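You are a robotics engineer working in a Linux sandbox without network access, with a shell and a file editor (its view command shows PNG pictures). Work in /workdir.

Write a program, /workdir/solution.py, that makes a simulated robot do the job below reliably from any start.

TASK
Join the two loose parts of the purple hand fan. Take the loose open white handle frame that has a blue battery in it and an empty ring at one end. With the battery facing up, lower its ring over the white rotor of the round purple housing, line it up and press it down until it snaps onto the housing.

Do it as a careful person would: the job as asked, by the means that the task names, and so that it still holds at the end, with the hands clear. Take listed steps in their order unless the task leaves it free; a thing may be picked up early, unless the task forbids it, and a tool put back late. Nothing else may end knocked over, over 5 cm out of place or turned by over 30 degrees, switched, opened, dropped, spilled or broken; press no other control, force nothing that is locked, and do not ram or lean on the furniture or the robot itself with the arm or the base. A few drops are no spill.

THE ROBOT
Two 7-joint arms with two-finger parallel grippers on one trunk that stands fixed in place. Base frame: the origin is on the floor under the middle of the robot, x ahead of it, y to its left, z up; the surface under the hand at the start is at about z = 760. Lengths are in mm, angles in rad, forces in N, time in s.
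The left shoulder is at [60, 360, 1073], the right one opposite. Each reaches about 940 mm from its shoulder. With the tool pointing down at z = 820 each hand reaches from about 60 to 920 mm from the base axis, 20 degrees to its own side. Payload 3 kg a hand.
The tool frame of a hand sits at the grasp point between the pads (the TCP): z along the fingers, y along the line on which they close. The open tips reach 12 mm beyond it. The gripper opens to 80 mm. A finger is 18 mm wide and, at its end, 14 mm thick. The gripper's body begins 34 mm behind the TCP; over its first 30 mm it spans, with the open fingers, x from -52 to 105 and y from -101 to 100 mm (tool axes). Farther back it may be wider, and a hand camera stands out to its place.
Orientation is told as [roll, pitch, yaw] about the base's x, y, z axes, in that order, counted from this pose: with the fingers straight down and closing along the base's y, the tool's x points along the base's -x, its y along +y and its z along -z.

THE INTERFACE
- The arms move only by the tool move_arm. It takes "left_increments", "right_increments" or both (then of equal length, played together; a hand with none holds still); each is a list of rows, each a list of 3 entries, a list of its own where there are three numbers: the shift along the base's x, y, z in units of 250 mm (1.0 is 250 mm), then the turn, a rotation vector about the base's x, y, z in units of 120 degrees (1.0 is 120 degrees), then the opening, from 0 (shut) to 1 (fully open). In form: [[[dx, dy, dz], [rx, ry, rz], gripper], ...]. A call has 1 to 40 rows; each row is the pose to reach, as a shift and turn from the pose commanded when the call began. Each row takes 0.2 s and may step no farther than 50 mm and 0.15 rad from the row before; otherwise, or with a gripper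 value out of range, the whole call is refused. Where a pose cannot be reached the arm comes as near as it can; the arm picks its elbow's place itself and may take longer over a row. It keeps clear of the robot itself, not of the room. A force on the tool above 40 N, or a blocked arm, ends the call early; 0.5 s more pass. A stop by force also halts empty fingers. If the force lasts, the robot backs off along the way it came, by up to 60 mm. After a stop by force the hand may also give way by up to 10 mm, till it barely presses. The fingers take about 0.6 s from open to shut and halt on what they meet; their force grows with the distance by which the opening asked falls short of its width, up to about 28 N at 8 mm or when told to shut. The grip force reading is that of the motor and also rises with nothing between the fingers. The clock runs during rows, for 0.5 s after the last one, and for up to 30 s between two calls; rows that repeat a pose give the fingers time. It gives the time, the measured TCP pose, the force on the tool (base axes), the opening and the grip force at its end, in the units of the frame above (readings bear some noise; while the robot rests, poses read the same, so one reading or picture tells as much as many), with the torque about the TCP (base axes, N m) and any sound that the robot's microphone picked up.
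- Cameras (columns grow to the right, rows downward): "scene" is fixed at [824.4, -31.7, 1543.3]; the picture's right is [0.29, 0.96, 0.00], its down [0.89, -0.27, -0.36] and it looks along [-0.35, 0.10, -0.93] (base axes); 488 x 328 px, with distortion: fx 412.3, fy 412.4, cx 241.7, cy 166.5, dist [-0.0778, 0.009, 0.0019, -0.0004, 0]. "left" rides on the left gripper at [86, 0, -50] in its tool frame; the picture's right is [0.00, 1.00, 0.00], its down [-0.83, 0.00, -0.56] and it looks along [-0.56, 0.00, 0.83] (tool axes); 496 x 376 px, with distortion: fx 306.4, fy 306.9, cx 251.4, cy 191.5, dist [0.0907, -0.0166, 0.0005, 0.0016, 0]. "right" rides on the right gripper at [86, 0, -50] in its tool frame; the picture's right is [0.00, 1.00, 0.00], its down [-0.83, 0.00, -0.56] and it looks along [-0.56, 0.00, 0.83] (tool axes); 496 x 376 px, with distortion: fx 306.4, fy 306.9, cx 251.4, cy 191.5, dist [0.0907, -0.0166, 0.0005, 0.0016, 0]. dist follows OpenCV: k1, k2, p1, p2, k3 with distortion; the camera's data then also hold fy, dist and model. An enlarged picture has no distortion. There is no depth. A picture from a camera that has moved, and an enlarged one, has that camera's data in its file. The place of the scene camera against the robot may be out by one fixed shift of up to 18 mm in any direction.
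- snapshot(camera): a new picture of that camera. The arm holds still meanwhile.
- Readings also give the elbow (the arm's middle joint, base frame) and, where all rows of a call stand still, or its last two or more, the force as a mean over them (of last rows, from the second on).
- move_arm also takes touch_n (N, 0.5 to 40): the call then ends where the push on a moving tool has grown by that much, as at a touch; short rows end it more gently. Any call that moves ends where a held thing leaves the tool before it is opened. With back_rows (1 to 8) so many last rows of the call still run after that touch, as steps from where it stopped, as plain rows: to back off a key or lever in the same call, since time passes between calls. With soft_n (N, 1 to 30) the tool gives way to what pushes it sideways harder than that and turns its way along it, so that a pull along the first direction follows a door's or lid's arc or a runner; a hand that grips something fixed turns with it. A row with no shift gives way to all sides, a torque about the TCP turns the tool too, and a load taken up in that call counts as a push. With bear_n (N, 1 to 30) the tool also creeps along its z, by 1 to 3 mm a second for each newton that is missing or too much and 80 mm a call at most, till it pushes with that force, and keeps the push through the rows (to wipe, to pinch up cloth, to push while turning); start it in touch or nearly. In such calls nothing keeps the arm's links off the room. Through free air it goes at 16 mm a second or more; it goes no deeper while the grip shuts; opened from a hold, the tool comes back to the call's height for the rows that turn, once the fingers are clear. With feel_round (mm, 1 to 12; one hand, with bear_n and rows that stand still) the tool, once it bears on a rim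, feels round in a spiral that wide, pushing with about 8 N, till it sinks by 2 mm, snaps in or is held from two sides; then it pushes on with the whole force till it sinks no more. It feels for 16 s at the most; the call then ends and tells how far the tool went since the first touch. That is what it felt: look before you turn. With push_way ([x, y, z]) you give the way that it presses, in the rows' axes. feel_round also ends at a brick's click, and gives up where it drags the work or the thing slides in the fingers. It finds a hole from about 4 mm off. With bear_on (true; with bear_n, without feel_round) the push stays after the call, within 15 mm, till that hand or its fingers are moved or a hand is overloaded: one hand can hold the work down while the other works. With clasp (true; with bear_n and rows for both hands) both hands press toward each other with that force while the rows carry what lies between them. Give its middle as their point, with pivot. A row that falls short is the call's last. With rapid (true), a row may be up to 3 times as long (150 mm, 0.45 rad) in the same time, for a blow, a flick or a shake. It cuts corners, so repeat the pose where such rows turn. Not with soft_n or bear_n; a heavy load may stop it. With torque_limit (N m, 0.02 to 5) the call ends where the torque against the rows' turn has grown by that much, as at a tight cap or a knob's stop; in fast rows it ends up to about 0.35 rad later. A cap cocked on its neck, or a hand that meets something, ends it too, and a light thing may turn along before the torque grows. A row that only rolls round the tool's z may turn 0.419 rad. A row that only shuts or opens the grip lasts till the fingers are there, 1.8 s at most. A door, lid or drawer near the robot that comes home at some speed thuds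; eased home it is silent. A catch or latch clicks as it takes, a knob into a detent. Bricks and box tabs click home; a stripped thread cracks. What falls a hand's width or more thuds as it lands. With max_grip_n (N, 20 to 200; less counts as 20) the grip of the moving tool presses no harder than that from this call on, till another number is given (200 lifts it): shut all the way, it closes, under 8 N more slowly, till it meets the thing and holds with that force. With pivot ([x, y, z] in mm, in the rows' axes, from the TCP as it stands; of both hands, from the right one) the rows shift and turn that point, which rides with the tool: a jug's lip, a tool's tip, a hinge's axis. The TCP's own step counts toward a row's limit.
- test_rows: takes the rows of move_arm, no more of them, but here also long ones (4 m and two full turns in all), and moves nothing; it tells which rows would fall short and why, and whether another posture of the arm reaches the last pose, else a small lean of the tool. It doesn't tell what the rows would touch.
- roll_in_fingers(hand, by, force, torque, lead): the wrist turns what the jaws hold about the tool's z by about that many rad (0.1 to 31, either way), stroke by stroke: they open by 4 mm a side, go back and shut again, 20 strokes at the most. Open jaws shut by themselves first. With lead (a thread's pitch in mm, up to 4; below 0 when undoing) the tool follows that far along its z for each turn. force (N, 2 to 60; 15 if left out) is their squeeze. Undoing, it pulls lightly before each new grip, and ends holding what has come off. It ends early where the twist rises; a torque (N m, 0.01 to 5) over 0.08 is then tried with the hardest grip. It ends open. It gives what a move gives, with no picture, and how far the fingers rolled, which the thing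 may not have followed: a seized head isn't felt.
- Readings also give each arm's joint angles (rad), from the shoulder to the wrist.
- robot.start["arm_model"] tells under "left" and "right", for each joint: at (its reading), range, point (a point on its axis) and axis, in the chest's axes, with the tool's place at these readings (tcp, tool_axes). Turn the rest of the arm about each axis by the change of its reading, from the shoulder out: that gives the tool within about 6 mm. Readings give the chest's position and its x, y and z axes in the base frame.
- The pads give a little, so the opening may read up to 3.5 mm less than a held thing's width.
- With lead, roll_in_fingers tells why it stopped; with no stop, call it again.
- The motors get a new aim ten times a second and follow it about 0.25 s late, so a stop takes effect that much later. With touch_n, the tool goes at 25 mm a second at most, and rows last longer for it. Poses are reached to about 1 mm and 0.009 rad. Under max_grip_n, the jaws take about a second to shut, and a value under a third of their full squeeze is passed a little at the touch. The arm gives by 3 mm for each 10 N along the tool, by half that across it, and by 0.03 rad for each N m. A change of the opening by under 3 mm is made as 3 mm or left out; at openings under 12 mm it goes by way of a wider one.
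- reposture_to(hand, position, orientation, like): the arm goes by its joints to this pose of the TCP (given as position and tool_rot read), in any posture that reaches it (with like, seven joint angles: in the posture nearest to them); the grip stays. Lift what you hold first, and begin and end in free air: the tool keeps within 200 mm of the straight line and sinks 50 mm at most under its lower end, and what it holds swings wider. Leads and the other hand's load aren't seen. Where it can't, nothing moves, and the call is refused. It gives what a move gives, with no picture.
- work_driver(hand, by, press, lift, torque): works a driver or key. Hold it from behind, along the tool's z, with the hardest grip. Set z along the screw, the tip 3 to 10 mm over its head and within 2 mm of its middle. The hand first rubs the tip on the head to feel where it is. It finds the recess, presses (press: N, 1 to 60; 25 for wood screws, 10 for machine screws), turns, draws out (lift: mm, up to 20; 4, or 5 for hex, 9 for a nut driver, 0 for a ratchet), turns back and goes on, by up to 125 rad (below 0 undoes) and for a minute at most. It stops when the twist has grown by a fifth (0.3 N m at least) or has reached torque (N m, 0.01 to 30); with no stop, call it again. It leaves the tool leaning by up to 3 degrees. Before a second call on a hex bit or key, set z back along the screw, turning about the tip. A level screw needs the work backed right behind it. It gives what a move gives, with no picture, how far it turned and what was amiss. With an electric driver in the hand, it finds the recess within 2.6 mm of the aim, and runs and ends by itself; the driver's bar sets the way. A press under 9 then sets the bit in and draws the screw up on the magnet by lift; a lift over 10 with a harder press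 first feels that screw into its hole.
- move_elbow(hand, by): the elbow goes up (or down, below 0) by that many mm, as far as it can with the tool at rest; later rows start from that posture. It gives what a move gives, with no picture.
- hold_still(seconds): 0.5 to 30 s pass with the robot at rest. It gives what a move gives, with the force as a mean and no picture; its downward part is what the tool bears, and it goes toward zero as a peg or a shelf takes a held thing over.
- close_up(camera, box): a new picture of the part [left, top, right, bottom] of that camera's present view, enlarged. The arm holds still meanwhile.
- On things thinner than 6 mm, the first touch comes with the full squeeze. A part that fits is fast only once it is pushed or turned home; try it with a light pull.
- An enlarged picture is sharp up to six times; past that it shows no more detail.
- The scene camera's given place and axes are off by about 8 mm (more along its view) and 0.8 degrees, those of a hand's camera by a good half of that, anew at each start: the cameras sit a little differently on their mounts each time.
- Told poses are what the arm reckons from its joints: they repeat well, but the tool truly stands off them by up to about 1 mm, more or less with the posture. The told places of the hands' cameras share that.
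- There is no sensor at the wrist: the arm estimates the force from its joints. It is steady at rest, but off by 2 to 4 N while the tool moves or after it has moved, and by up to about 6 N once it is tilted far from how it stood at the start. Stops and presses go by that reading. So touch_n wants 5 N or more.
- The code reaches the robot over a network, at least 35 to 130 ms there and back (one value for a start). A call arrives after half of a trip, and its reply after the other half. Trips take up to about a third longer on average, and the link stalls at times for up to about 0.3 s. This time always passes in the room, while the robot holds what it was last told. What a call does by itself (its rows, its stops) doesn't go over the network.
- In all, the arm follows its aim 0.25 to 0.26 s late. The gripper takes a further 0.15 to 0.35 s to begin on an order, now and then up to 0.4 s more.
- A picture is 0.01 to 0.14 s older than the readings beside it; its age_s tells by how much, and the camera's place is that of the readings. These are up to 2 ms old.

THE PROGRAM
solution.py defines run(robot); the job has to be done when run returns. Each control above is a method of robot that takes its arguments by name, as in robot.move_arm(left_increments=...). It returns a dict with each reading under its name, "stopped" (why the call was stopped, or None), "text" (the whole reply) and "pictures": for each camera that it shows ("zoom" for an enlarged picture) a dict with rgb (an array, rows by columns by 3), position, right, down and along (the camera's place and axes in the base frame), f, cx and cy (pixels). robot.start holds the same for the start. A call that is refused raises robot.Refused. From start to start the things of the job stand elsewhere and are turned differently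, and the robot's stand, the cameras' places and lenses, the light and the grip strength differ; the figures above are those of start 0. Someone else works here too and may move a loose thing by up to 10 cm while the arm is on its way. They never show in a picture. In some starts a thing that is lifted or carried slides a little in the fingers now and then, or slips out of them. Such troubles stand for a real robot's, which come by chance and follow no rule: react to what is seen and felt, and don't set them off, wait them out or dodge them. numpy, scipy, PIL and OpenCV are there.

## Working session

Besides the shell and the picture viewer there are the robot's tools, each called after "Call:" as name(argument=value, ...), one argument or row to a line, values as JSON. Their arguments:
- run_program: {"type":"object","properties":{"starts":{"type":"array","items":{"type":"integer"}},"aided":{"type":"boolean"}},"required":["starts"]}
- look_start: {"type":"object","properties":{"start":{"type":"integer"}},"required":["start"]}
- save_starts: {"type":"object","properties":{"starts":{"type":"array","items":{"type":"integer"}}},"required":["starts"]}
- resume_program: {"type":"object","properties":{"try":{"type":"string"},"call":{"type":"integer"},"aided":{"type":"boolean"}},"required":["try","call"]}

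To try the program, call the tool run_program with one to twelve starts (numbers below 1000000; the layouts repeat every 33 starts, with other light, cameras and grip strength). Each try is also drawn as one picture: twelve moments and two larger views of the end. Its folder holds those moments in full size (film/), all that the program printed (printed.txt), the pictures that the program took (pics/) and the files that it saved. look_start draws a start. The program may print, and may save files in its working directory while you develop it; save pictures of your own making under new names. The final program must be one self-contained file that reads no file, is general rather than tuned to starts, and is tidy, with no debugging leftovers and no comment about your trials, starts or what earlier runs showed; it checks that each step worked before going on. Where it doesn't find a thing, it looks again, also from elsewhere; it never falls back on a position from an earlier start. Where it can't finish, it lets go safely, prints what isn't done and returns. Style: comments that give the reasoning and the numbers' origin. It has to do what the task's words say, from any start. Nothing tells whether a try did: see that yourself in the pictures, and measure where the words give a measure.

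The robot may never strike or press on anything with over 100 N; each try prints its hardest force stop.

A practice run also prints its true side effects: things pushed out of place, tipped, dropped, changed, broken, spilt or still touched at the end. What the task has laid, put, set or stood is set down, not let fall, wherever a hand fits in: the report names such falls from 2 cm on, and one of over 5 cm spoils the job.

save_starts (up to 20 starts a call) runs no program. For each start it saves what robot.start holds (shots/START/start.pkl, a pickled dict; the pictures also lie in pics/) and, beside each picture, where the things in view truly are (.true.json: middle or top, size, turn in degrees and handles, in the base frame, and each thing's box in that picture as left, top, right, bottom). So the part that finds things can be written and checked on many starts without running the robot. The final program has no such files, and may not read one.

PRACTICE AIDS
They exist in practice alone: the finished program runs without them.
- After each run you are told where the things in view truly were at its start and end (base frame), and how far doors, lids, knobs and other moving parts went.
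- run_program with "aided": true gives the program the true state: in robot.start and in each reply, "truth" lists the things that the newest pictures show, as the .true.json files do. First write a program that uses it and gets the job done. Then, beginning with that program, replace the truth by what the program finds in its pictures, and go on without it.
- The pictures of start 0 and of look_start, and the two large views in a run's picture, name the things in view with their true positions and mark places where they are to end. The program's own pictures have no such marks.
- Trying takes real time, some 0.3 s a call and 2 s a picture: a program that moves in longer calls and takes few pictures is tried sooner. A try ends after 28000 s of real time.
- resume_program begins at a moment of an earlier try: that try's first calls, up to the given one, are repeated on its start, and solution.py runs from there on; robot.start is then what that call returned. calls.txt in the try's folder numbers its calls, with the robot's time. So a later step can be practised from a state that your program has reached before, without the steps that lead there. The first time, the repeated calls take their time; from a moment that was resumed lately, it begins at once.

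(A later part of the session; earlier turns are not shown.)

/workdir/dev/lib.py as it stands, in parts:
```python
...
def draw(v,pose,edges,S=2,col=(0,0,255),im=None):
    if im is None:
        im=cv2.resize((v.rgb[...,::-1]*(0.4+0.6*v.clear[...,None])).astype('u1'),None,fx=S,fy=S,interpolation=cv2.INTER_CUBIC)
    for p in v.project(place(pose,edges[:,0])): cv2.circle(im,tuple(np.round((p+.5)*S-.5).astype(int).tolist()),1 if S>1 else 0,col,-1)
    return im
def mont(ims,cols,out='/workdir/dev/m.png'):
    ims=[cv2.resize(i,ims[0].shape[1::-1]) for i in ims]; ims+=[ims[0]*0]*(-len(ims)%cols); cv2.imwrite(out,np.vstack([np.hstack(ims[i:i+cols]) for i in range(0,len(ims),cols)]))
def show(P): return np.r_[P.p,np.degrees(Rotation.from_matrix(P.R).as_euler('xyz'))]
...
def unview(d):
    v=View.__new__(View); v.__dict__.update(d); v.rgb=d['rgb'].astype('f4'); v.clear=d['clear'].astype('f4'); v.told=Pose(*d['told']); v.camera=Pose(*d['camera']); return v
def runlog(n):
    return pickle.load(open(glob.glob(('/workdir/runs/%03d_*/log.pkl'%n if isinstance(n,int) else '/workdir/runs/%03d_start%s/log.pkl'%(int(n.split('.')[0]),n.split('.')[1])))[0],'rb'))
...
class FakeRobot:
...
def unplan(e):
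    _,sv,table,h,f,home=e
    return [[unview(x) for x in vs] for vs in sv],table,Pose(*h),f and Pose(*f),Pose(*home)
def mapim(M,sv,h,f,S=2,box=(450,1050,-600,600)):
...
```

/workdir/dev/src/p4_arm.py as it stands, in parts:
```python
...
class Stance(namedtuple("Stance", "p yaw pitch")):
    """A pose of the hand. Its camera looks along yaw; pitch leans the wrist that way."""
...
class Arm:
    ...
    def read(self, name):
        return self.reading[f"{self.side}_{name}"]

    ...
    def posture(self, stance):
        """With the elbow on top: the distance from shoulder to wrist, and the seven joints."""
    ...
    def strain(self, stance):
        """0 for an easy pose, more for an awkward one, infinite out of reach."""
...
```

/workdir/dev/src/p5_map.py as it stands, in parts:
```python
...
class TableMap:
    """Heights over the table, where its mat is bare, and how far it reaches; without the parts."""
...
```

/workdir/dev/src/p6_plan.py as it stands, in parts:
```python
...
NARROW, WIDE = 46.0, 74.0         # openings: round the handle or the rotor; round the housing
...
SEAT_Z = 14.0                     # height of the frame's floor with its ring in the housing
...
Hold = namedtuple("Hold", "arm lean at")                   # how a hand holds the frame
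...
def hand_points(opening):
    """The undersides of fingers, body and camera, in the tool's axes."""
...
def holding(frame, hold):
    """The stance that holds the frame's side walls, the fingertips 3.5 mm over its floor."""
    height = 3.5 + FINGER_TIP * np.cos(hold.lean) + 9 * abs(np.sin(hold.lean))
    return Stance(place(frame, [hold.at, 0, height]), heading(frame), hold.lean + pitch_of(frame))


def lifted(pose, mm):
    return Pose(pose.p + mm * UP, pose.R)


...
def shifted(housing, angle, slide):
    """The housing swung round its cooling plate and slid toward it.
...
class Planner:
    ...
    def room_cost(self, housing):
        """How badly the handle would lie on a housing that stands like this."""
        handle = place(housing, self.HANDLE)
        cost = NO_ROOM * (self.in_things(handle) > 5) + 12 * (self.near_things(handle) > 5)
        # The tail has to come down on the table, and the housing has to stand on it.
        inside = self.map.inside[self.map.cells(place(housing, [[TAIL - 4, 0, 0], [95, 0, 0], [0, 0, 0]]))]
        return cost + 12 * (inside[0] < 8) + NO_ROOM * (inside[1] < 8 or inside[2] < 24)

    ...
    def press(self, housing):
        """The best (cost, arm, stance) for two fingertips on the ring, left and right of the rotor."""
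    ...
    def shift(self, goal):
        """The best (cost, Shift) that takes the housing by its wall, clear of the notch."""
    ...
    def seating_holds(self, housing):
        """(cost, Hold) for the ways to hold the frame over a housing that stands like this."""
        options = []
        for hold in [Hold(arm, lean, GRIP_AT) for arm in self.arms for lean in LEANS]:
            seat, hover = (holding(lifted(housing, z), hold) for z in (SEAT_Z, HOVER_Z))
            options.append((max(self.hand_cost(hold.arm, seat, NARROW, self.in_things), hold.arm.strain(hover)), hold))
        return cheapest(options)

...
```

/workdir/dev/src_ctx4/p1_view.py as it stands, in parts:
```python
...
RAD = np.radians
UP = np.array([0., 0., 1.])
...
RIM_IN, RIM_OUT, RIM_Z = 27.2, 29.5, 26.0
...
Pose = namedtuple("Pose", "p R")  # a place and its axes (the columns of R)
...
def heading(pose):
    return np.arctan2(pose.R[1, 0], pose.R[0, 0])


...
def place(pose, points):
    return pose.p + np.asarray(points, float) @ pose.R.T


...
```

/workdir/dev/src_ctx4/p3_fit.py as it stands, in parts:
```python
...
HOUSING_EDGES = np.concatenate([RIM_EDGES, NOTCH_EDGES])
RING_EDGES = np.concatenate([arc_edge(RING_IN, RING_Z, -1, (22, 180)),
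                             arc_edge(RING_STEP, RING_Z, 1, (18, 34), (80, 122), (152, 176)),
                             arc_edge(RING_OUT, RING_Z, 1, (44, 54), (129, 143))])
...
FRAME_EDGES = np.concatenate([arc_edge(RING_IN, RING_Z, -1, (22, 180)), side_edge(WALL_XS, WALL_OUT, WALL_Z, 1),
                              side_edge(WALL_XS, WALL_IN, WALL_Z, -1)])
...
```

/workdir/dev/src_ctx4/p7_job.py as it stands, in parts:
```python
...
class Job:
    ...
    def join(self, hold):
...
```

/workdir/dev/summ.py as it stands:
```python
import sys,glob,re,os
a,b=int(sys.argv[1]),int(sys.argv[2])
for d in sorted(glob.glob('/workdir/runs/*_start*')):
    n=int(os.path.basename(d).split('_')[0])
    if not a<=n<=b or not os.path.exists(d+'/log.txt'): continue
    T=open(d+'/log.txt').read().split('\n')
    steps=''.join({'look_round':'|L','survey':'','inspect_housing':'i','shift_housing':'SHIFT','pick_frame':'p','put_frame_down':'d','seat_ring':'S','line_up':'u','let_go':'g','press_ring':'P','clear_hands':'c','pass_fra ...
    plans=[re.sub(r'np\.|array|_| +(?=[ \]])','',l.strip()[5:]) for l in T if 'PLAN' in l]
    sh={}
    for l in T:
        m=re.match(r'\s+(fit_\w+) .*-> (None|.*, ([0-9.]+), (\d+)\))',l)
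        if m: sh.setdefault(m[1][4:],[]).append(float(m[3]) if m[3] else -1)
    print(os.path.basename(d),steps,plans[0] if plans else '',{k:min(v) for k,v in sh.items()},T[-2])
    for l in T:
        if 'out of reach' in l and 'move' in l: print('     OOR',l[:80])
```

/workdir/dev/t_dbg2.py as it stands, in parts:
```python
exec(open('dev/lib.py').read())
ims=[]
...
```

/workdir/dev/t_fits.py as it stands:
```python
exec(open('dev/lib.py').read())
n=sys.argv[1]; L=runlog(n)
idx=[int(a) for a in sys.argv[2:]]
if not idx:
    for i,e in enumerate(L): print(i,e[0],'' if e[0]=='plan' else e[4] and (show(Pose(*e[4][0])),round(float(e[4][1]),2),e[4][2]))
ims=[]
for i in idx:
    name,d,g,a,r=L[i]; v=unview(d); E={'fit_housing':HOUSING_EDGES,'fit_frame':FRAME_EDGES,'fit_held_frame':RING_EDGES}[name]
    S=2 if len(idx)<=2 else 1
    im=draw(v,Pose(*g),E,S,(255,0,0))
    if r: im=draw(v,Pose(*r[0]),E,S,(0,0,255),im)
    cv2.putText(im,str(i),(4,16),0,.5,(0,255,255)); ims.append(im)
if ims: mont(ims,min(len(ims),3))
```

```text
Trouble: the left arm was stopped: stopped in row 3 (left hand): the held thing left the tool; the commanded pose is now the measured one.
Trouble: the frame has been moved.
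Giving up: the purple housing was not found.
Not done: the frame is not snapped onto the housing.

start 28: the program ran to its end; ended at 127 s after 60 calls; force stops 0; side effects: none; picture: runs/027_start28/film.png
truly, at the start (base frame, mm): motor housing middle [714.0, -181.0, 773.0], turned 145.0 degrees; square hanging loop middle [664.0, -262.0, 761.0], turned 159.0 degrees; fan rotor middle [714.0, -181.0, 793.0], turned to 0.0 degrees (shut 0.0, open 360.0); electric screwdriver middle [475.0, -546.0, 778.0], turned -116.0 degrees; motor lead middle [731.0, -144.0, 775.0]; screw tray middle [705.0, -443.0, 773.0], turned -129.0 degrees; motor plug middle [726.0, -121.0, 763.0], turned 133.0 degrees; cooling plate middle [760.0, -184.0, 762.0], turned 79.0 degrees; battery cell middle [803.0, 3.0, 772.0], turned -135.0 degrees; screw tray middle [780.0, -396.0, 773.0], turned -131.0 degrees; handle frame middle [828.0, -22.0, 771.0], turned -135.0 degrees
truly, at the end (base frame, mm): motor housing middle [715.0, -180.0, 776.0], turned 145.0 degrees; driver lever middle [484.0, -550.0, 802.0], turned to -0.0 degrees (shut 0.0, open 7.0); driver bit middle [574.0, -595.0, 778.0], turned to 0.0 degrees (shut 0.0, open 360.0); small screw middle [567.0, -507.0, 761.0], turned -166.0 degrees; small screw middle [597.0, -507.0, 761.0], turned -124.0 degrees; small screw middle [559.0, -507.0, 761.0], turned 126.0 degrees; small screw middle [581.0, -504.0, 761.0], turned 81.0 degrees; electric screwdriver middle [475.0, -546.0, 778.0], turned -116.0 degrees; small screw middle [574.0, -499.0, 761.0], turned -6.0 degrees; small screw middle [561.0, -501.0, 761.0], turned -26.0 degrees; small screw middle [550.0, -507.0, 761.0], turned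 -162.0 degrees; small screw middle [562.0, -498.0, 761.0], turned 150.0 degrees; small screw middle [579.0, -493.0, 761.0], turned -67.0 degrees; small screw middle [573.0, -494.0, 761.0], turned 142.0 degrees; small screw middle [562.0, -494.0, 761.0], turned -23.0 degrees; small screw middle [587.0, -492.0, 761.0], turned -94.0 degrees
truly, parts that move: fan rotor turns from 0 (shut) to 360 (open) degrees: 0 at the start, -0.1 to 0.1 on the way, 0.1 at the end; fan button slides from 0 (shut) to 1 (open) mm: -0 at the start, -0 to -0 on the way, -0 at the end; fan rotor turns from 0 (shut) to 360 (open) degrees: 0 at the start, 0 to 0 on the way, 0 at the end; fan rotor turns from 0 (shut) to 360 (open) degrees: -0 at the start, -0 to -0 on the way, -0 at the end; long carton flap turns from 0 (shut) to 180 (open) degrees: 215.6 at the start, 215.6 to 215.6 on the way, 215.6 at the end; outer carton flap turns from 0 (shut) to 180 (open) degrees: 213.6 at the start, 213.6 to 213.6 on the way, 213.6 at the end; driver lever turns from 0 (shut) to 7 (open) degrees: -0 at the start, -0 to -0 on the way, -0 at the end; driver bit turns from 0 (shut) to 360 (open) degrees: 0 at the start, 0 to 0 on the way, 0 at the end
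The frame is snapped onto the housing.

start 29: the program ran to its end; ended at 365 s after 192 calls; force stops 0; side effects: none; picture: runs/027_start29/film.png
truly, at the start (base frame, mm): motor housing middle [644.0, -134.0, 773.0], turned 166.0 degrees; square hanging loop middle [593.0, -262.0, 761.0], turned 159.0 degrees; fan rotor middle [644.0, -134.0, 793.0], turned to 0.0 degrees (shut 0.0, open 360.0); motor lead middle [646.0, -93.0, 775.0]; small screw middle [479.0, -450.0, 761.0], turned 16.0 degrees; motor plug middle [633.0, -74.0, 763.0], turned 154.0 degrees; small screw middle [486.0, -473.0, 761.0], turned 36.0 degrees; cooling plate middle [687.0, -121.0, 762.0], turned 100.0 degrees; small screw middle [494.0, -477.0, 761.0], turned -109.0 degrees; small screw middle [490.0, -479.0, 761.0], turned -123.0 degrees; small screw middle [500.0, -487.0, 761.0], turned 28.0 degrees; screw tray middle [634.0, -443.0, 773.0], turned -129.0 degrees; battery cell middle [733.0, 3.0, 772.0], turned -135.0 degrees; screw tray middle [709.0, -396.0, 773.0], turned -131.0 degrees; driver lever middle [413.0, -550.0, 802.0], turned to -0.0 degrees (shut 0.0, open 7.0); handle frame middle [757.0, -22.0, 771.0], turned -135.0 degrees
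truly, at the end (base frame, mm): motor housing middle [644.0, -134.0, 773.0], turned 166.0 degrees; driver bit middle [504.0, -595.0, 778.0], turned to 0.0 degrees (shut 0.0, open 360.0); small screw middle [521.0, -524.0, 761.0], turned -149.0 degrees; small screw middle [521.0, -517.0, 761.0], turned 141.0 degrees; small screw middle [526.0, -507.0, 761.0], turned -124.0 degrees; small screw middle [519.0, -503.0, 761.0], turned 91.0 degrees; driver lever middle [413.0, -550.0, 802.0], turned to -0.0 degrees (shut 0.0, open 7.0); screw tray middle [634.0, -443.0, 773.0], turned -129.0 degrees; electric screwdriver middle [405.0, -546.0, 778.0], turned -116.0 degrees; screw tray middle [709.0, -396.0, 773.0], turned -131.0 degrees; air speed tester middle [457.0, -821.0, 778.0], turned -135.0 degrees; square hanging loop middle [593.0, -262.0, 761.0], turned 159.0 degrees; long carton flap middle [664.0, 336.0, 648.0], turned to 215.6 degrees (shut 0.0, open 180.0)
truly, parts that move: fan rotor turns from 0 (shut) to 360 (open) degrees: 0 at the start, 0 to 0 on the way, 0 at the end; driver lever turns from 0 (shut) to 7 (open) degrees: -0 at the start, -0 to -0 on the way, -0 at the end; fan rotor turns from 0 (shut) to 360 (open) degrees: 0 at the start, 0 to 0 on the way, 0 at the end; fan button slides from 0 (shut) to 1 (open) mm: -0 at the start, -0 to -0 on the way, -0 at the end; fan rotor turns from 0 (shut) to 360 (open) degrees: -0 at the start, -0 to -0 on the way, -0 at the end; driver bit turns from 0 (shut) to 360 (open) degrees: 0 at the start, 0 to 0 on the way, 0 at the end; long carton flap turns from 0 (shut) to 180 (open) degrees: 215.6 at the start, 215.6 to 215.6 on the way, 215.6 at the end
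Trouble: the housing has been moved.
Trouble: the housing has been moved.
Trouble: the housing has been moved.
Trouble: the housing has been moved.
Trouble: the housing has been moved.
Trouble: the housing has been moved.
Trouble: the housing has been moved.
Trouble: the housing has been moved.
Not done: the frame is not snapped onto the housing.

start 30: the program ran to its end; ended at 134 s after 62 calls; force stops 0; side effects: none; picture: runs/027_start30/film.png
truly, at the start (base frame, mm): motor housing middle [766.0, -110.0, 773.0], turned -56.0 degrees; square hanging loop middle [699.0, -226.0, 761.0], turned 159.0 degrees; small screw middle [585.0, -414.0, 761.0], turned 16.0 degrees; motor plug middle [733.0, -162.0, 763.0], turned -69.0 degrees; motor lead middle [737.0, -139.0, 775.0]; small screw middle [592.0, -438.0, 761.0], turned 36.0 degrees; small screw middle [600.0, -442.0, 761.0], turned -109.0 degrees; fan rotor middle [766.0, -110.0, 793.0], turned to 0.0 degrees (shut 0.0, open 360.0); small screw middle [596.0, -444.0, 761.0], turned -123.0 degrees; small screw middle [576.0, -445.0, 761.0], turned -159.0 degrees; small screw middle [588.0, -451.0, 761.0], turned -118.0 degrees; small screw middle [601.0, -451.0, 761.0], turned 71.0 degrees; small screw middle [594.0, -453.0, 761.0], turned 50.0 degrees; small screw middle [606.0, -452.0, 761.0], turned 28.0 degrees; cooling plate middle [725.0, -90.0, 762.0], turned -122.0 degrees; small screw middle [597.0, -458.0, 761.0], turned -23.0 degrees
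truly, at the end (base frame, mm): motor housing middle [767.0, -109.0, 776.0], turned -54.0 degrees; driver lever middle [519.0, -515.0, 802.0], turned to -0.0 degrees (shut 0.0, open 7.0); driver bit middle [609.0, -559.0, 778.0], turned to 0.0 degrees (shut 0.0, open 360.0); electric screwdriver middle [511.0, -510.0, 778.0], turned -116.0 degrees; small screw middle [586.0, -471.0, 761.0], turned -162.0 degrees; small screw middle [595.0, -472.0, 761.0], turned 126.0 degrees; small screw middle [575.0, -459.0, 761.0], turned 36.0 degrees; small screw middle [609.0, -464.0, 761.0], turned -6.0 degrees; small screw middle [608.0, -458.0, 761.0], turned 142.0 degrees; small screw middle [588.0, -451.0, 761.0], turned -118.0 degrees; small screw middle [601.0, -451.0, 761.0], turned 71.0 degrees; small screw middle [576.0, -445.0, 761.0], turned -159.0 degrees; small screw middle [596.0, -444.0, 761.0], turned -123.0 degrees; small screw middle [600.0, -442.0, 761.0], turned -109.0 degrees; small screw middle [592.0, -438.0, 761.0], turned 36.0 degrees; small screw middle [585.0, -414.0, 761.0], turned 16.0 degrees
truly, parts that move: fan rotor turns from 0 (shut) to 360 (open) degrees: 0 at the start, -0.4 to 0 on the way, -0.4 at the end; fan rotor turns from 0 (shut) to 360 (open) degrees: 0 at the start, 0 to 0 on the way, 0 at the end; fan rotor turns from 0 (shut) to 360 (open) degrees: -0 at the start, -0 to -0 on the way, -0 at the end; long carton flap turns from 0 (shut) to 180 (open) degrees: 215.6 at the start, 215.6 to 215.6 on the way, 215.6 at the end; outer carton flap turns from 0 (shut) to 180 (open) degrees: 213.6 at the start, 213.6 to 213.6 on the way, 213.6 at the end; fan button slides from 0 (shut) to 1 (open) mm: -0 at the start, -0 to -0 on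 the way, -0 at the end; fan rotor turns from 0 (shut) to 360 (open) degrees: -0.3 at the start, -0.3 to -0.3 on the way, -0.3 at the end; fan rotor turns from 0 (shut) to 360 (open) degrees: -0.5 at the start, -0.5 to -0.5 on the way, -0.5 at the end
The frame is snapped onto the housing.

start 31: the program ran to its end; ended at 145 s after 65 calls; force stops 0; side effects: none; picture: runs/027_start31/film.png
truly, at the start (base frame, mm): motor housing middle [580.0, -165.0, 773.0], turned 59.0 degrees; fan rotor middle [580.0, -165.0, 793.0], turned to 0.0 degrees (shut 0.0, open 360.0); cooling plate middle [579.0, -211.0, 762.0], turned -7.0 degrees; small screw middle [525.0, -444.0, 761.0], turned -123.0 degrees; small screw middle [504.0, -459.0, 761.0], turned 36.0 degrees; small screw middle [518.0, -462.0, 761.0], turned 115.0 degrees; small screw middle [527.0, -463.0, 761.0], turned 150.0 degrees; motor lead middle [618.0, -180.0, 775.0]; square hanging loop middle [629.0, -226.0, 761.0], turned 159.0 degrees; small screw middle [515.0, -471.0, 761.0], turned -162.0 degrees; small screw middle [524.0, -472.0, 761.0], turned 126.0 degrees; electric screwdriver middle [440.0, -510.0, 778.0], turned -116.0 degrees; battery cell middle [768.0, 38.0, 772.0], turned -135.0 degrees; motor plug middle [640.0, -173.0, 763.0], turned 47.0 degrees; screw tray middle [670.0, -408.0, 773.0], turned -129.0 degrees; handle frame middle [793.0, 14.0, 771.0], turned -135.0 degrees
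truly, at the end (base frame, mm): motor housing middle [580.0, -165.0, 776.0], turned 56.0 degrees; driver bit middle [539.0, -559.0, 778.0], turned to 0.0 degrees (shut 0.0, open 360.0); small screw middle [556.0, -489.0, 761.0], turned -149.0 degrees; small screw middle [556.0, -482.0, 761.0], turned 141.0 degrees; small screw middle [562.0, -472.0, 761.0], turned -124.0 degrees; small screw middle [554.0, -468.0, 761.0], turned 91.0 degrees; small screw middle [545.0, -469.0, 761.0], turned 81.0 degrees; small screw middle [532.0, -471.0, 761.0], turned -166.0 degrees; small screw middle [538.0, -464.0, 761.0], turned -6.0 degrees; small screw middle [552.0, -456.0, 761.0], turned -94.0 degrees; small screw middle [544.0, -457.0, 761.0], turned -67.0 degrees; small screw middle [537.0, -458.0, 761.0], turned 142.0 degrees; electric screwdriver middle [440.0, -510.0, 778.0], turned -116.0 degrees; screw tray middle [670.0, -408.0, 773.0], turned -129.0 degrees; air speed tester middle [492.0, -786.0, 778.0], turned -135.0 degrees; vane wheel middle [560.0, -800.0, 783.0], turned to 0.0 degrees (shut 0.0, open 360.0)
truly, parts that move: fan rotor turns from 0 (shut) to 360 (open) degrees: 0 at the start, 0 to 0.3 on the way, 0.1 at the end; driver bit turns from 0 (shut) to 360 (open) degrees: 0 at the start, 0 to 0 on the way, 0 at the end; fan rotor turns from 0 (shut) to 360 (open) degrees: 0 at the start, 0 to 0 on the way, 0 at the end; fan button slides from 0 (shut) to 1 (open) mm: -0 at the start, -0 to -0 on the way, -0 at the end; fan rotor turns from 0 (shut) to 360 (open) degrees: -0 at the start, -0 to -0 on the way, -0 at the end; long carton flap turns from 0 (shut) to 180 (open) degrees: 215.6 at the start, 215.6 to 215.6 on the way, 215.6 at the end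; driver lever turns from 0 (shut) to 7 (open) degrees: -0 at the start, -0 to -0 on the way, -0 at the end; outer carton flap turns from 0 (shut) to 180 (open) degrees: 213.6 at the start, 213.6 to 213.6 on the way, 213.6 at the end
The frame is snapped onto the housing.

start 32: the program ran to its end; ended at 143 s after 80 calls; force stops 0; side effects: none; picture: runs/027_start32/film.png
truly, at the start (base frame, mm): motor housing middle [494.0, 279.0, 773.0], turned -18.0 degrees; battery cell middle [466.0, 520.0, 772.0], turned -90.0 degrees; handle frame middle [501.0, 520.0, 771.0], turned -90.0 degrees; motor lead middle [489.0, 238.0, 775.0]; motor plug middle [500.0, 218.0, 763.0], turned -30.0 degrees; direction slide middle [572.0, -117.0, 799.0], slid to 0.0 (shut 0.0, open 6.0); fan rotor middle [494.0, 279.0, 793.0], turned to 0.0 degrees (shut 0.0, open 360.0); driver lever middle [631.0, -97.0, 802.0], turned to -0.0 degrees (shut 0.0, open 7.0); square hanging loop middle [555.0, 234.0, 761.0], turned -156.0 degrees; cooling plate lead middle [463.0, 271.0, 766.0]; cooling plate middle [449.0, 269.0, 762.0], turned -84.0 degrees; electric screwdriver middle [622.0, -100.0, 778.0], turned -71.0 degrees; round hanging loop middle [620.0, 461.0, 769.0], turned -70.0 degrees; screw tray middle [712.0, 135.0, 773.0], turned -84.0 degrees; driver bit middle [727.0, -65.0, 778.0], turned to 0.0 degrees (shut 0.0, open 360.0); handle frame middle [702.0, 491.0, 781.0], turned -70.0 degrees
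truly, at the end (base frame, mm): motor housing middle [494.0, 278.0, 776.0], turned -16.0 degrees; rear shell middle [599.0, -548.0, 779.0], turned -92.0 degrees; fan rotor middle [636.0, -470.0, 796.0], turned to 0.0 degrees (shut 0.0, open 360.0); packed fan box middle [575.0, -655.0, 799.0], turned -90.0 degrees; motor lead middle [602.0, -473.0, 787.0]; fan button middle [601.0, -489.0, 780.0], slid to -0.0 (shut 0.0, open 1.0); motor plug middle [593.0, -465.0, 784.0], turned -88.0 degrees; battery cell middle [551.0, -473.0, 777.0], turned -88.0 degrees; handle frame middle [586.0, -472.0, 781.0], turned -88.0 degrees; rear shell middle [702.0, 491.0, 793.0], turned -70.0 degrees; round hanging loop middle [620.0, 461.0, 769.0], turned -70.0 degrees; open hand fan middle [638.0, -470.0, 776.0], turned -88.0 degrees; handle frame middle [702.0, 491.0, 781.0], turned -70.0 degrees; rear shell middle [586.0, -367.0, 793.0], turned -93.0 degrees; fan rotor middle [749.0, 508.0, 796.0], turned to -0.0 degrees (shut 0.0, open 360.0); fan button middle [599.0, -385.0, 780.0], slid to -0.0 (shut 0.0, open 1.0)
truly, parts that move: direction slide slides from 0 (shut) to 6 (open) mm: 0 at the start, 0 to 0 on the way, 0 at the end; fan rotor turns from 0 (shut) to 360 (open) degrees: 0 at the start, 0 to 0.1 on the way, -0 at the end; driver lever turns from 0 (shut) to 7 (open) degrees: -0 at the start, -0 to -0 on the way, -0 at the end; driver bit turns from 0 (shut) to 360 (open) degrees: 0 at the start, 0 to 0 on the way, 0 at the end; fan rotor turns from 0 (shut) to 360 (open) degrees: 0 at the start, 0 to 0 on the way, 0 at the end; fan rotor turns from 0 (shut) to 360 (open) degrees: -0 at the start, -0 to -0 on the way, -0 at the end; long carton flap turns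 from 0 (shut) to 180 (open) degrees: 215.6 at the start, 215.6 to 215.6 on the way, 215.6 at the end; fan button slides from 0 (shut) to 1 (open) mm: -0 at the start, -0 to -0 on the way, -0 at the end
Trouble: the housing has been moved.
The frame is snapped onto the housing.
```

```bash
cd /workdir; python dev/summ.py 27 27 | cut -c1-210; python dev/t_fits.py 27.29 | head -9;  python dev/t_fits.py 27.32 | head -12; python dev/t_fits.py 27.29 5
```

```text
027_start19 |LiSHIFTiRELAYpdc|LiRELAYpdgpuSgPvvc (22.5, 'left', 0, False, ('right', ([-1.66, 9.58, 0.]), -20, 0)) room 84 {'housing': 0.85, 'frame': 0.56, 'held_frame': 0.7} end t 238.7 cpu 34
027_start22 |LiSHIFTipuSgPvvc (9.0, 'right', 0, True, ('right', ([-13.38, 6.37, 0.]), 20, 0)) room 72 {'housing': 0.89, 'frame': 0.92, 'held_frame': 0.9} end t 113.2 cpu 14
027_start23 |LipuSgPvvc (0.0, 'right', 0, True, None) room 0 {'housing': 0.86, 'frame': 0.84, 'held_frame': 0.9} end t 65.8 cpu 9
027_start24 |LiiRELAYpc|LiRELAYpdgpuSgPvvc (12.0, 'right', 0, False, None) room 0 {'housing': -1, 'frame': 0.81, 'held_frame': 0.83} end t 199.6 cpu 31
     OOR      move l 3 [804.68   1.89 808.14] [135.44  20.  ] err [ 0.72 -0.29 39.76] F [
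     OOR      move l 3 [805.4    1.6  870.29] [134.01  30.31] err [ -0.1    0.1  -10.39] 
     OOR      move l 20 [ 591.04  514.07 1025.91] [27.13  0.  ] err [ 213.56 -511.77 -156
027_start25 |Lic None room 72 {'housing': 0.95} end t 46.9 cpu 13
027_start26 |Lic None room 0 {'housing': 0.96} end t 41.6 cpu 9
027_start27 |Lipc|Liipc|Liiiic (5.1, 'left', 14, True, None) room 0 {'housing': -1, 'frame': -1} end t 211.0 cpu 29
027_start28 |LiRELAYpdgpuSgPvvc (12.0, 'right', 0, False, None) room 0 {'housing': 0.9, 'frame': 0.79, 'held_frame': 0.8} end t 127.1 cpu 21
027_start29 |LiSHIFTic|LiSHIFTic|LiSHIFTic|LiSHIFTic|LiSHIFTic|LiSHIFTic|LiSHIFTic|LiSHIFTic (7.7, 'right', 0, True, ('left', ([-1.21, 9.65, 0.]), -20, 0)) room 72 {'housing': -1} end t 364.9 cpu 73
027_start30 |LiRELAYpdgpuSgPvvc (12.0, 'right', 0, False, None) room 0 {'housing': 0.87, 'frame': 0.86, 'held_frame': 0.81} end t 134.3 cpu 15
027_start31 |LiRELAYpdgpuSgPvvc (12.0, 'right', 0, False, None) room 0 {'housing': 0.85, 'frame': 0.76, 'held_frame': 0.63} end t 145.0 cpu 18
027_start32 |Lipucdg|LipuSgPvvc (9.9, 'left', -13, True, None) room 0 {'housing': -1, 'frame': 0.81, 'held_frame': 0.79} end t 143.1 cpu 23
0 fit_housing (array([ 646.41, -132.96,  754.39,   -0.  ,    0.01,   76.17]), 1.0, 196)
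1 fit_housing (array([ 644.65, -138.41,  755.76,    0.  ,    0.02,   76.15]), 0.96, 185)
2 plan 
3 fit_housing None
4 fit_housing None
5 fit_housing (array([ 643.49, -133.95,  759.38,    0.  ,    0.01,   76.19]), 1.0, 196)
6 fit_housing (array([ 644.03, -133.52,  759.4 ,   -0.01,   -0.02,   76.03]), 0.93, 195)
7 plan 
8 fit_housing None
0 fit_housing (array([ 495.48,  281.05,  763.1 ,    0.  ,    0.01, -107.23]), 1.0, 196)
1 fit_housing (array([ 494.66,  280.58,  763.28,   -0.05,   -0.  , -107.32]), 0.97, 194)
2 plan 
3 fit_frame (array([ 552.36,  521.41,  761.03,   -0.  ,   -0.02, -179.91]), 0.88, 220)
4 fit_held_frame (array([ 494.89,  282.09,  819.07,   -0.45,    4.58, -107.56]), 0.79, 127)
5 fit_housing None
6 fit_housing None
7 fit_housing (array([ 494.33,  280.48,  760.32,   -0.01,    0.01, -107.21]), 1.0, 196)
8 fit_housing (array([ 493.82,  280.48,  760.74,    0.  ,   -0.  , -107.17]), 1.0, 183)
9 plan 
10 fit_frame (array([ 560.97,  560.48,  760.16,   -0.01,   -0.07, -107.48]), 0.81, 266)
11 fit_held_frame (array([ 494.64,  280.47,  817.3 ,    0.01,    2.2 , -107.48]), 0.86, 180)
```

View /workdir/dev/m.png

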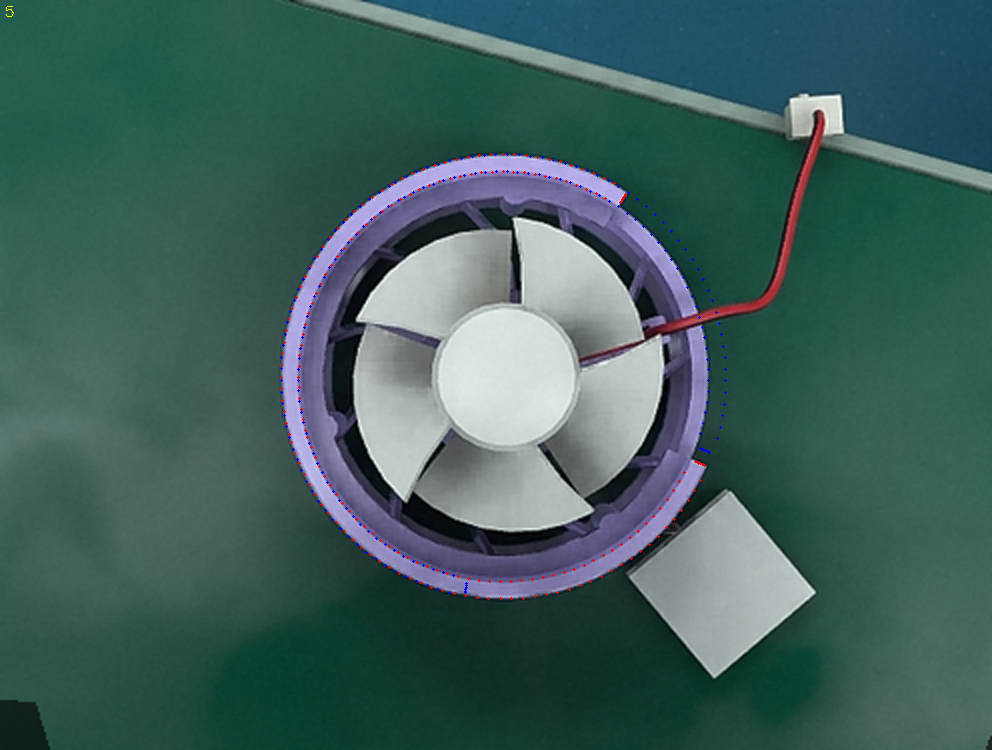

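```bash
cd /workdir; python - <<'P'
exec(open('dev/lib.py').read())
ims=[]
for n,idx in (('27.29',[3,4]),('27.32',[5]),('27.24',None),('27.27',None)):
    L=runlog(n)
    if idx is None: idx=[i for i,e in enumerate(L) if e[0]!='plan' and e[4] is None]; print(n,idx,[L[i][0] for i in idx])
    for i in idx[:4]:
        name,d,g,a,r=L[i]; v=unview(d); E={'fit_housing':HOUSING_EDGES,'fit_frame':FRAME_EDGES,'fit_held_frame':RING_EDGES}[name]
        im=draw(v,Pose(*g),E,1,(0,0,255)); cv2.putText(im,f'{n} {i} {a}',(4,16),0,.5,(0,255,255)); ims.append(im)
mont(ims,3)
P
```

```text
27.24 [1] ['fit_housing']
27.27 [5, 9, 10, 11, 12, 13] ['fit_housing', 'fit_frame', 'fit_housing', 'fit_housing', 'fit_housing', 'fit_housing']
```

View /workdir/dev/m.png

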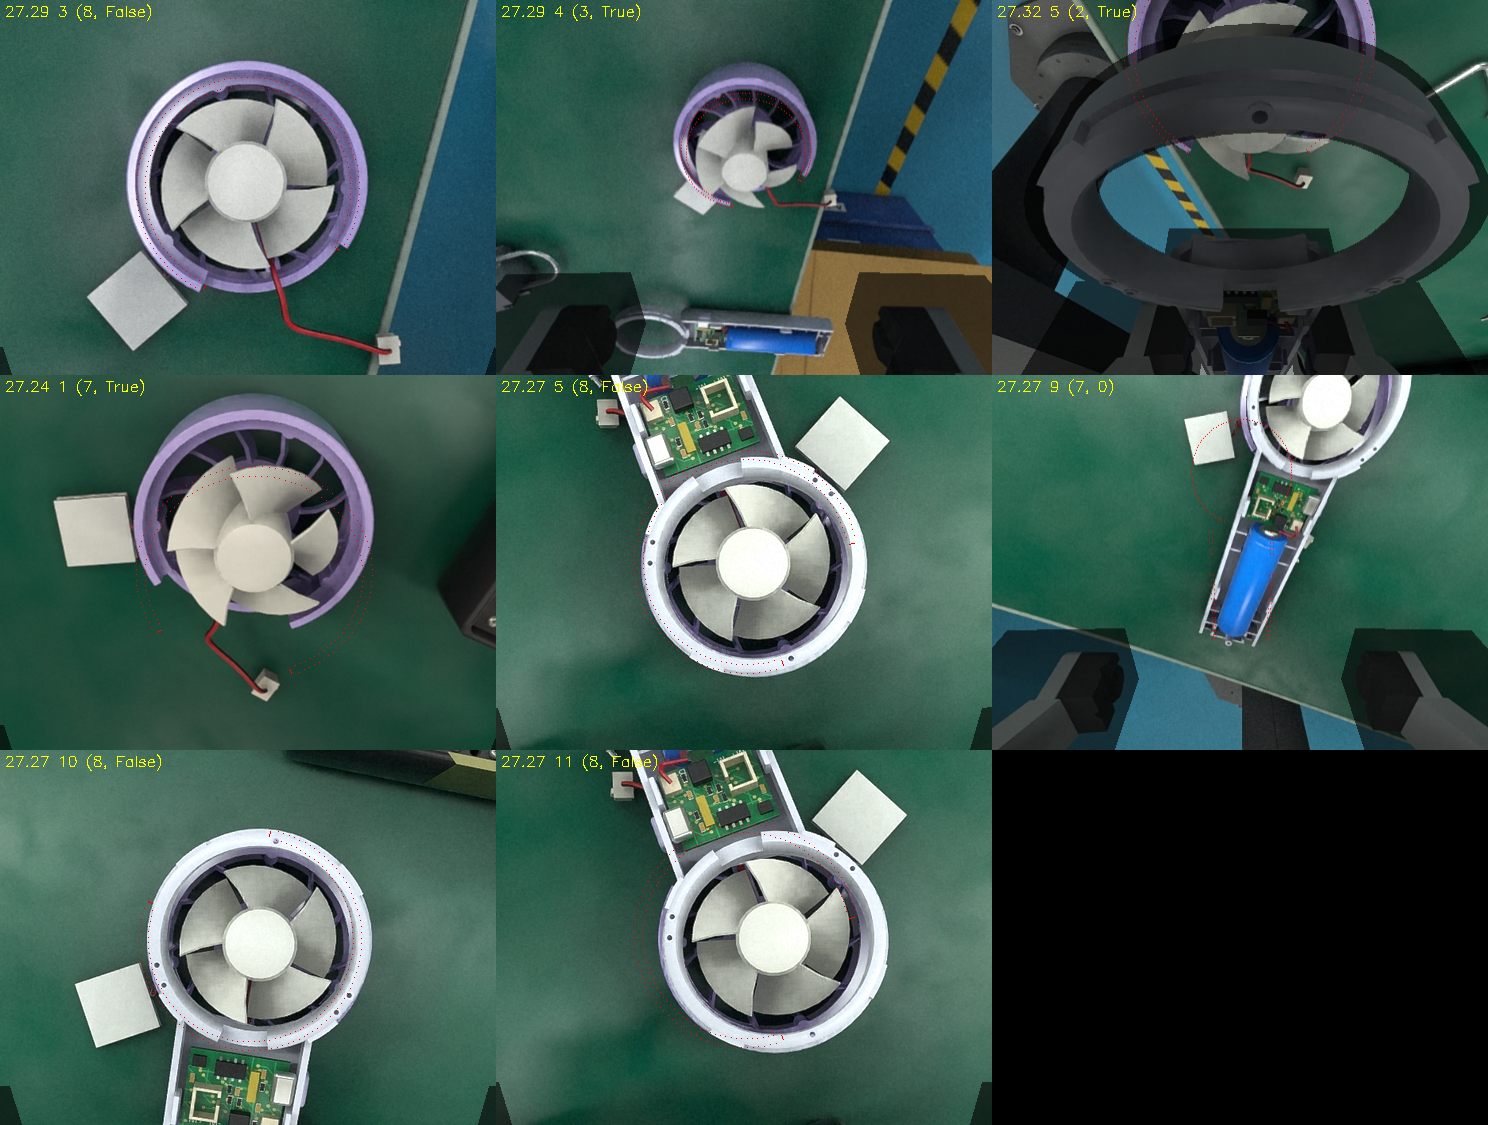

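```bash
cd /workdir; cat > dev/t_why.py <<'P'
exec(open('dev/lib.py').read())
ims=[]
for n in sys.argv[1:]:
    E=[e for e in runlog(n) if e[0]=='plan']
    sv,table,h,f,home=unplan(E[0]); M=TableMap(sv,table,h,f)
    r=FakeRobot(int(n.split('.')[1])%33); arms=[Arm(r,'left'),Arm(r,'right')]
    P=Planner(arms,M,h,f); print(n,show(h),'dist',np.linalg.norm((h.p-arms[1].shoulder)[:2]))
    for ang in range(-50,51,10):
        row=[]
        for sl in (0,-13,-26,-38,10,20):
            g=shifted(h,RAD(ang),sl); sh=P.seating_holds(g)
            row.append('%3d/%4.1f/%4.1f/%4.1f'%(P.room_cost(g),sh[0][0] if sh else np.inf,P.press(g)[0],P.shift(g)[0]))
        print('%4d'%ang,' | '.join(row))
    c=h.p; ims.append(mapim(M,sv,h,h,2,(c[0]-160,c[0]+160,c[1]-180,c[1]+180)))
cv2.imwrite('dev/m.png',np.hstack(ims))
P
python dev/t_why.py 27.25 27.26
```

```text
27.25 [ 844.87 -304.36  760.19    0.      0.   -128.8 ] dist 786.7698665140975
 -50  72/ 0.0/ 0.0/ inf |  72/ 0.0/ 0.8/ inf |  12/ 0.0/ 0.8/ inf |  12/ 0.0/ 1.7/ inf |  72/ 0.0/ 0.0/ inf |  72/ 0.0/ 0.0/ inf
 -40  72/ 0.0/ 0.0/ inf |  72/ 0.0/ 0.8/ inf |  72/ 0.0/ 1.0/ inf |  72/ 0.0/ 1.7/ inf |  72/ 0.0/ 0.0/ inf |  72/ 0.0/ 0.0/ inf
 -30  72/ 0.0/ 0.0/ inf |  72/ 0.0/ 0.8/ inf |  72/ 0.7/ 1.8/ inf |  72/ 2.1/ 1.9/ inf |  72/ 0.0/ 0.0/ inf |  72/ 0.0/ 0.0/ inf
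 -20  72/ 0.9/ 0.7/ inf |  72/ 4.0/ 1.0/ inf |  72/ 4.0/ 1.9/ inf |  72/ 4.6/ 1.9/ inf |  72/ 0.9/ 0.2/ inf |  72/ 0.9/ 0.2/ inf
 -10  72/ 2.4/ 1.0/ inf |  72/ 2.6/ 1.0/ inf |  72/ inf/ 1.9/ inf |  72/ inf/ 1.9/ inf |  72/ 2.3/ 0.2/ inf |  72/ 2.1/ 0.2/ inf
   0  72/ inf/ 1.1/ inf |  72/ inf/ 1.3/ inf |  72/ inf/ 3.3/ inf |  12/ inf/ inf/ inf |  72/ 1.6/ 0.2/ inf |  72/ 1.5/ 0.2/ inf
  10  72/ inf/ 1.4/ inf |  12/ inf/ 1.7/ inf |   0/ inf/ 3.0/ inf |   0/ inf/ inf/ inf |  72/ inf/ 0.2/ inf |  72/ 0.7/ 0.2/ inf
  20  12/ inf/ 0.8/ inf |   0/ inf/ 2.1/ inf |   0/ inf/ 4.2/ inf |  12/ inf/ inf/ inf |  72/ inf/ 0.1/ inf |  72/ inf/ 0.1/ inf
  30   0/ 5.4/ 1.0/ inf |   0/ 7.5/ 2.2/ inf |  12/ inf/ 2.9/ inf |  72/ inf/ 4.9/ inf |   0/ 4.5/ 0.0/ inf |  12/ 4.5/ 0.0/ inf
  40   0/ 0.6/ 0.7/ inf |  12/ 5.2/ 1.9/ inf |  72/ inf/ 3.2/ inf |  72/ inf/ inf/ inf |   0/ 0.0/ 0.0/ inf |   0/ 0.0/ 0.0/ inf
  50  72/ 1.7/ 0.3/ inf |  72/ 7.4/ 1.9/ inf |  72/ inf/ 2.8/ inf |  72/ inf/ inf/ inf |  12/ 0.1/ 0.0/ inf |   0/ 0.0/ 0.0/ inf
27.26 [ 851.   -253.03  759.35    0.      0.     -7.67] dist 798.0155361372642
 -50  72/ inf/ 3.2/ inf |  72/ inf/ 2.7/ 3.6 |  12/ inf/ 2.2/ 3.1 |   0/ inf/ 2.2/ 2.7 |  72/ inf/ 3.6/ inf |  72/ inf/ 4.0/ inf
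 -40  72/ inf/ 2.2/ 2.9 |  72/ inf/ 2.2/ 2.4 |   0/ inf/ 2.2/ 1.9 |   0/ inf/ 2.2/ 1.4 |  72/ inf/ 2.2/ 3.3 |  72/ inf/ 2.5/ 3.7
 -30   0/ inf/ 2.0/ 1.7 |   0/ inf/ 2.0/ 1.2 |   0/ inf/ 2.0/ 1.0 |   0/ inf/ 1.9/ 1.0 |  12/ inf/ 2.2/ 2.2 |  12/ inf/ 2.2/ 2.6
 -20   0/ inf/ 2.0/ 1.0 |   0/ inf/ 1.9/ 1.0 |   0/ inf/ 1.4/ 1.0 |   0/ inf/ 1.3/ 1.0 |   0/ inf/ 2.0/ 1.1 |   0/ inf/ 2.0/ 1.6
 -10   0/ inf/ 1.6/ 1.0 |   0/ inf/ 1.2/ 1.0 |   0/ inf/ 1.1/ 1.0 |   0/ inf/ 1.1/ 1.0 |   0/ inf/ 2.0/ 1.0 |   0/ inf/ 2.0/ 1.0
   0   0/ inf/ 1.1/ 1.0 |   0/ inf/ 1.1/ 1.0 |   0/ inf/ 1.1/ 1.0 |   0/ inf/ 1.1/ 1.0 |   0/ inf/ 1.2/ 1.0 |   0/ inf/ 1.6/ 1.0
  10   0/ inf/ 1.1/ 1.0 |   0/ inf/ 1.1/ 1.0 |  12/ inf/ 1.1/ 1.0 |  72/ inf/ 0.7/ 1.0 |   0/ inf/ 1.1/ 1.0 |   0/ inf/ 1.1/ 1.0
  20  12/ inf/ 1.1/ 1.0 |  72/ inf/ 1.0/ 1.0 |  72/ inf/ 0.4/ 1.0 |  72/ 7.1/ 0.0/ 1.0 |   0/ inf/ 1.1/ 1.0 |   0/ inf/ 1.1/ 1.0
  30  72/ inf/ 0.9/ 1.0 |  72/ 7.4/ 0.3/ 1.0 |  72/ 6.9/ 0.0/ 1.0 |  72/ 6.4/ 0.0/ 1.0 |  12/ inf/ 1.1/ 1.0 |   0/ inf/ 1.1/ 1.0
  40  72/ 7.3/ 0.4/ 1.0 |  72/ 6.8/ 0.0/ 1.0 |  72/ 6.2/ 0.0/ 1.0 |  72/ 5.8/ 0.0/ 1.0 |  72/ inf/ 0.9/ 1.0 |  72/ inf/ 1.3/ 1.0
  50  72/ 6.7/ 0.0/ 1.0 |  72/ 6.2/ 0.0/ 1.0 |  72/ 5.6/ 0.0/ 1.0 |  72/ 5.1/ 0.0/ 1.0 |  72/ 7.2/ 0.5/ 1.0 |  72/ inf/ 1.0/ 1.0
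```

View /workdir/dev/m.png

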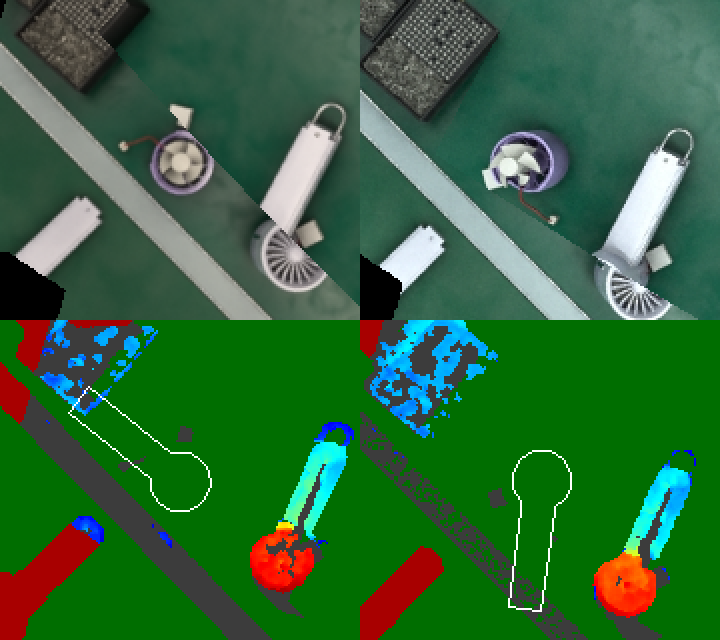

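```bash
cd /workdir; cat > dev/t_why2.py <<'P'
exec(open('dev/lib.py').read())
def setup(n):
    E=[e for e in runlog(n) if e[0]=='plan']
    sv,table,h,f,home=unplan(E[0]); M=TableMap(sv,table,h,f)
    r=FakeRobot(int(n.split('.')[1])%33); arms=[Arm(r,'left'),Arm(r,'right')]
    return Planner(arms,M,h,f),arms,h,f,M
def worst(M,P,s,op):
    pts=place(s.pose,hand_points(op)); d=np.array([P.in_things(p[None]) for p in pts]); k=d.argmax()
    return 'stretch %.0f strain %.1f depth %.1f at'%(P.arms[1].posture(s)[0],P.arms[1].strain(s),d[k]),hand_points(op)[k],pts[k].round()
P,arms,h,f,M=setup('27.25')
for a in (0,25,-25,180,155,-155):
    print(a,*worst(M,P,Stance(h.p+RIM_Z*UP,heading(h)+RAD(a),0.),WIDE))
P,arms,h,f,M=setup('27.26')
for ang,sl in ((0,0),(0,-26),(10,0),(20,0),(20,10),(30,10),(30,20),(-30,-26),(-40,-38)):
    for lean in (-13,-16):
        print(ang,sl,lean,*worst(M,P,holding(lifted(shifted(h,RAD(ang),sl),SEAT_Z),Hold(arms[1],RAD(lean),56.)),NARROW))
P
python dev/t_why2.py; grep -h "ring-h" runs/026_start13/log.txt | tail -3 | cut -c1-200; cat runs/026_start13/calls.txt | tail -3
```

```text
0 stretch 703 strain 4.1 depth 10.0 at [-40. 101. -34.] [ 899. -399.  820.]
25 stretch 703 strain 1.4 depth 1.7 at [105.  22. -34.] [ 891. -208.  820.]
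-25 stretch 703 strain 1.4 depth 10.0 at [ 16. 101. -34.] [ 904. -388.  820.]
180 stretch 703 strain 1.4 depth 10.0 at [  24. -101.  -34.] [ 909. -386.  820.]
155 stretch 703 strain 1.4 depth 10.0 at [ -24. -101.  -34.] [ 911. -384.  820.]
-155 stretch 703 strain 1.4 depth -1.7 at [  3. -51.  12.] [ 894. -319.  774.]
0 0 -13 stretch 728 strain inf depth -1.5 at [ -32. -101.  -34.] [ 916. -364.  831.]
0 0 -16 stretch 720 strain inf depth -5.2 at [ -40. -101.  -34.] [ 922. -364.  835.]
0 -26 -13 stretch 721 strain inf depth -11.3 at [-40.    92.92 -34.  ] [ 940. -149.  833.]
0 -26 -16 stretch 714 strain inf depth -13.1 at [-40.    92.92 -34.  ] [ 937. -148.  835.]
10 0 -13 stretch 724 strain inf depth -1.5 at [ -32. -101.  -34.] [ 930. -353.  831.]
10 0 -16 stretch 716 strain inf depth -3.0 at [ -32. -101.  -34.] [ 928. -353.  832.]
20 0 -13 stretch 720 strain inf depth -35.9 at [-16. 101. -34.] [ 884. -146.  827.]
20 0 -16 stretch 712 strain 2.8 depth -36.6 at [-16. 101. -34.] [ 882. -146.  828.]
20 10 -13 stretch 723 strain inf depth 3.9 at [  -8. -101.  -34.] [ 923. -354.  825.]
20 10 -16 stretch 715 strain inf depth 1.4 at [ -16. -101.  -34.] [ 929. -353.  828.]
30 10 -13 stretch 719 strain inf depth -41.1 at [-32. 101. -34.] [ 879. -148.  831.]
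30 10 -16 stretch 711 strain 2.6 depth -43.2 at [-40. 101. -34.] [ 884. -145.  835.]
30 20 -13 stretch 721 strain inf depth 9.3 at [  16. -101.  -34.] [ 916. -361.  820.]
30 20 -16 stretch 714 strain inf depth 8.0 at [   8. -101.  -34.] [ 922. -359.  821.]
-30 -26 -13 stretch 732 strain inf depth 0.4 at [ 32. 101. -34.] [ 930. -158.  816.]
-30 -26 -16 stretch 726 strain inf depth 4.5 at [ 32. 101. -34.] [ 929. -157.  815.]
-40 -38 -13 stretch 731 strain inf depth 5.0 at [ 40. 101. -34.] [ 936. -156.  815.]
-40 -38 -16 stretch 726 strain inf depth 7.2 at [ 40. 101. -34.] [ 935. -155.  813.]
     move r 3 [ 874.48 -361.68  799.83] [-55.49 -13.21] err [-0.48  0.08  0.17] F [-2.7, -1.0, 1.7] gap 33.2 q3 -0.239 q7 1.038   ('ring-h', array([-0.3 ,  0.13, 22.99,  0.05, -0.08, -0.19])) motor[84
     move r 2 [ 874.73 -361.92  796.76] [-55.3  -13.13] err [ 0.07 -0.18  0.04] F [-0.5, -2.9, 0.1] gap 33.2 q3 -0.236 q7 1.03   ('ring-h', array([ 0.55,  0.05, 19.79,  0.05, -0.08,  0.27])) motor[842
     move r 6 [ 874.17 -361.65  789.89] [-55.57 -13.04] err [-0.57  0.05  1.11] F [0.7, -2.5, 4.5] gap 33.2 q3 -0.236 q7 1.038   ('ring-h', array([-0.61, -0.03, 14.27, -0.01,  0.2 , -0.37])) motor[841
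130 295.8 s move_arm
131 295.9 s snapshot
132 300.7 s move_arm
```

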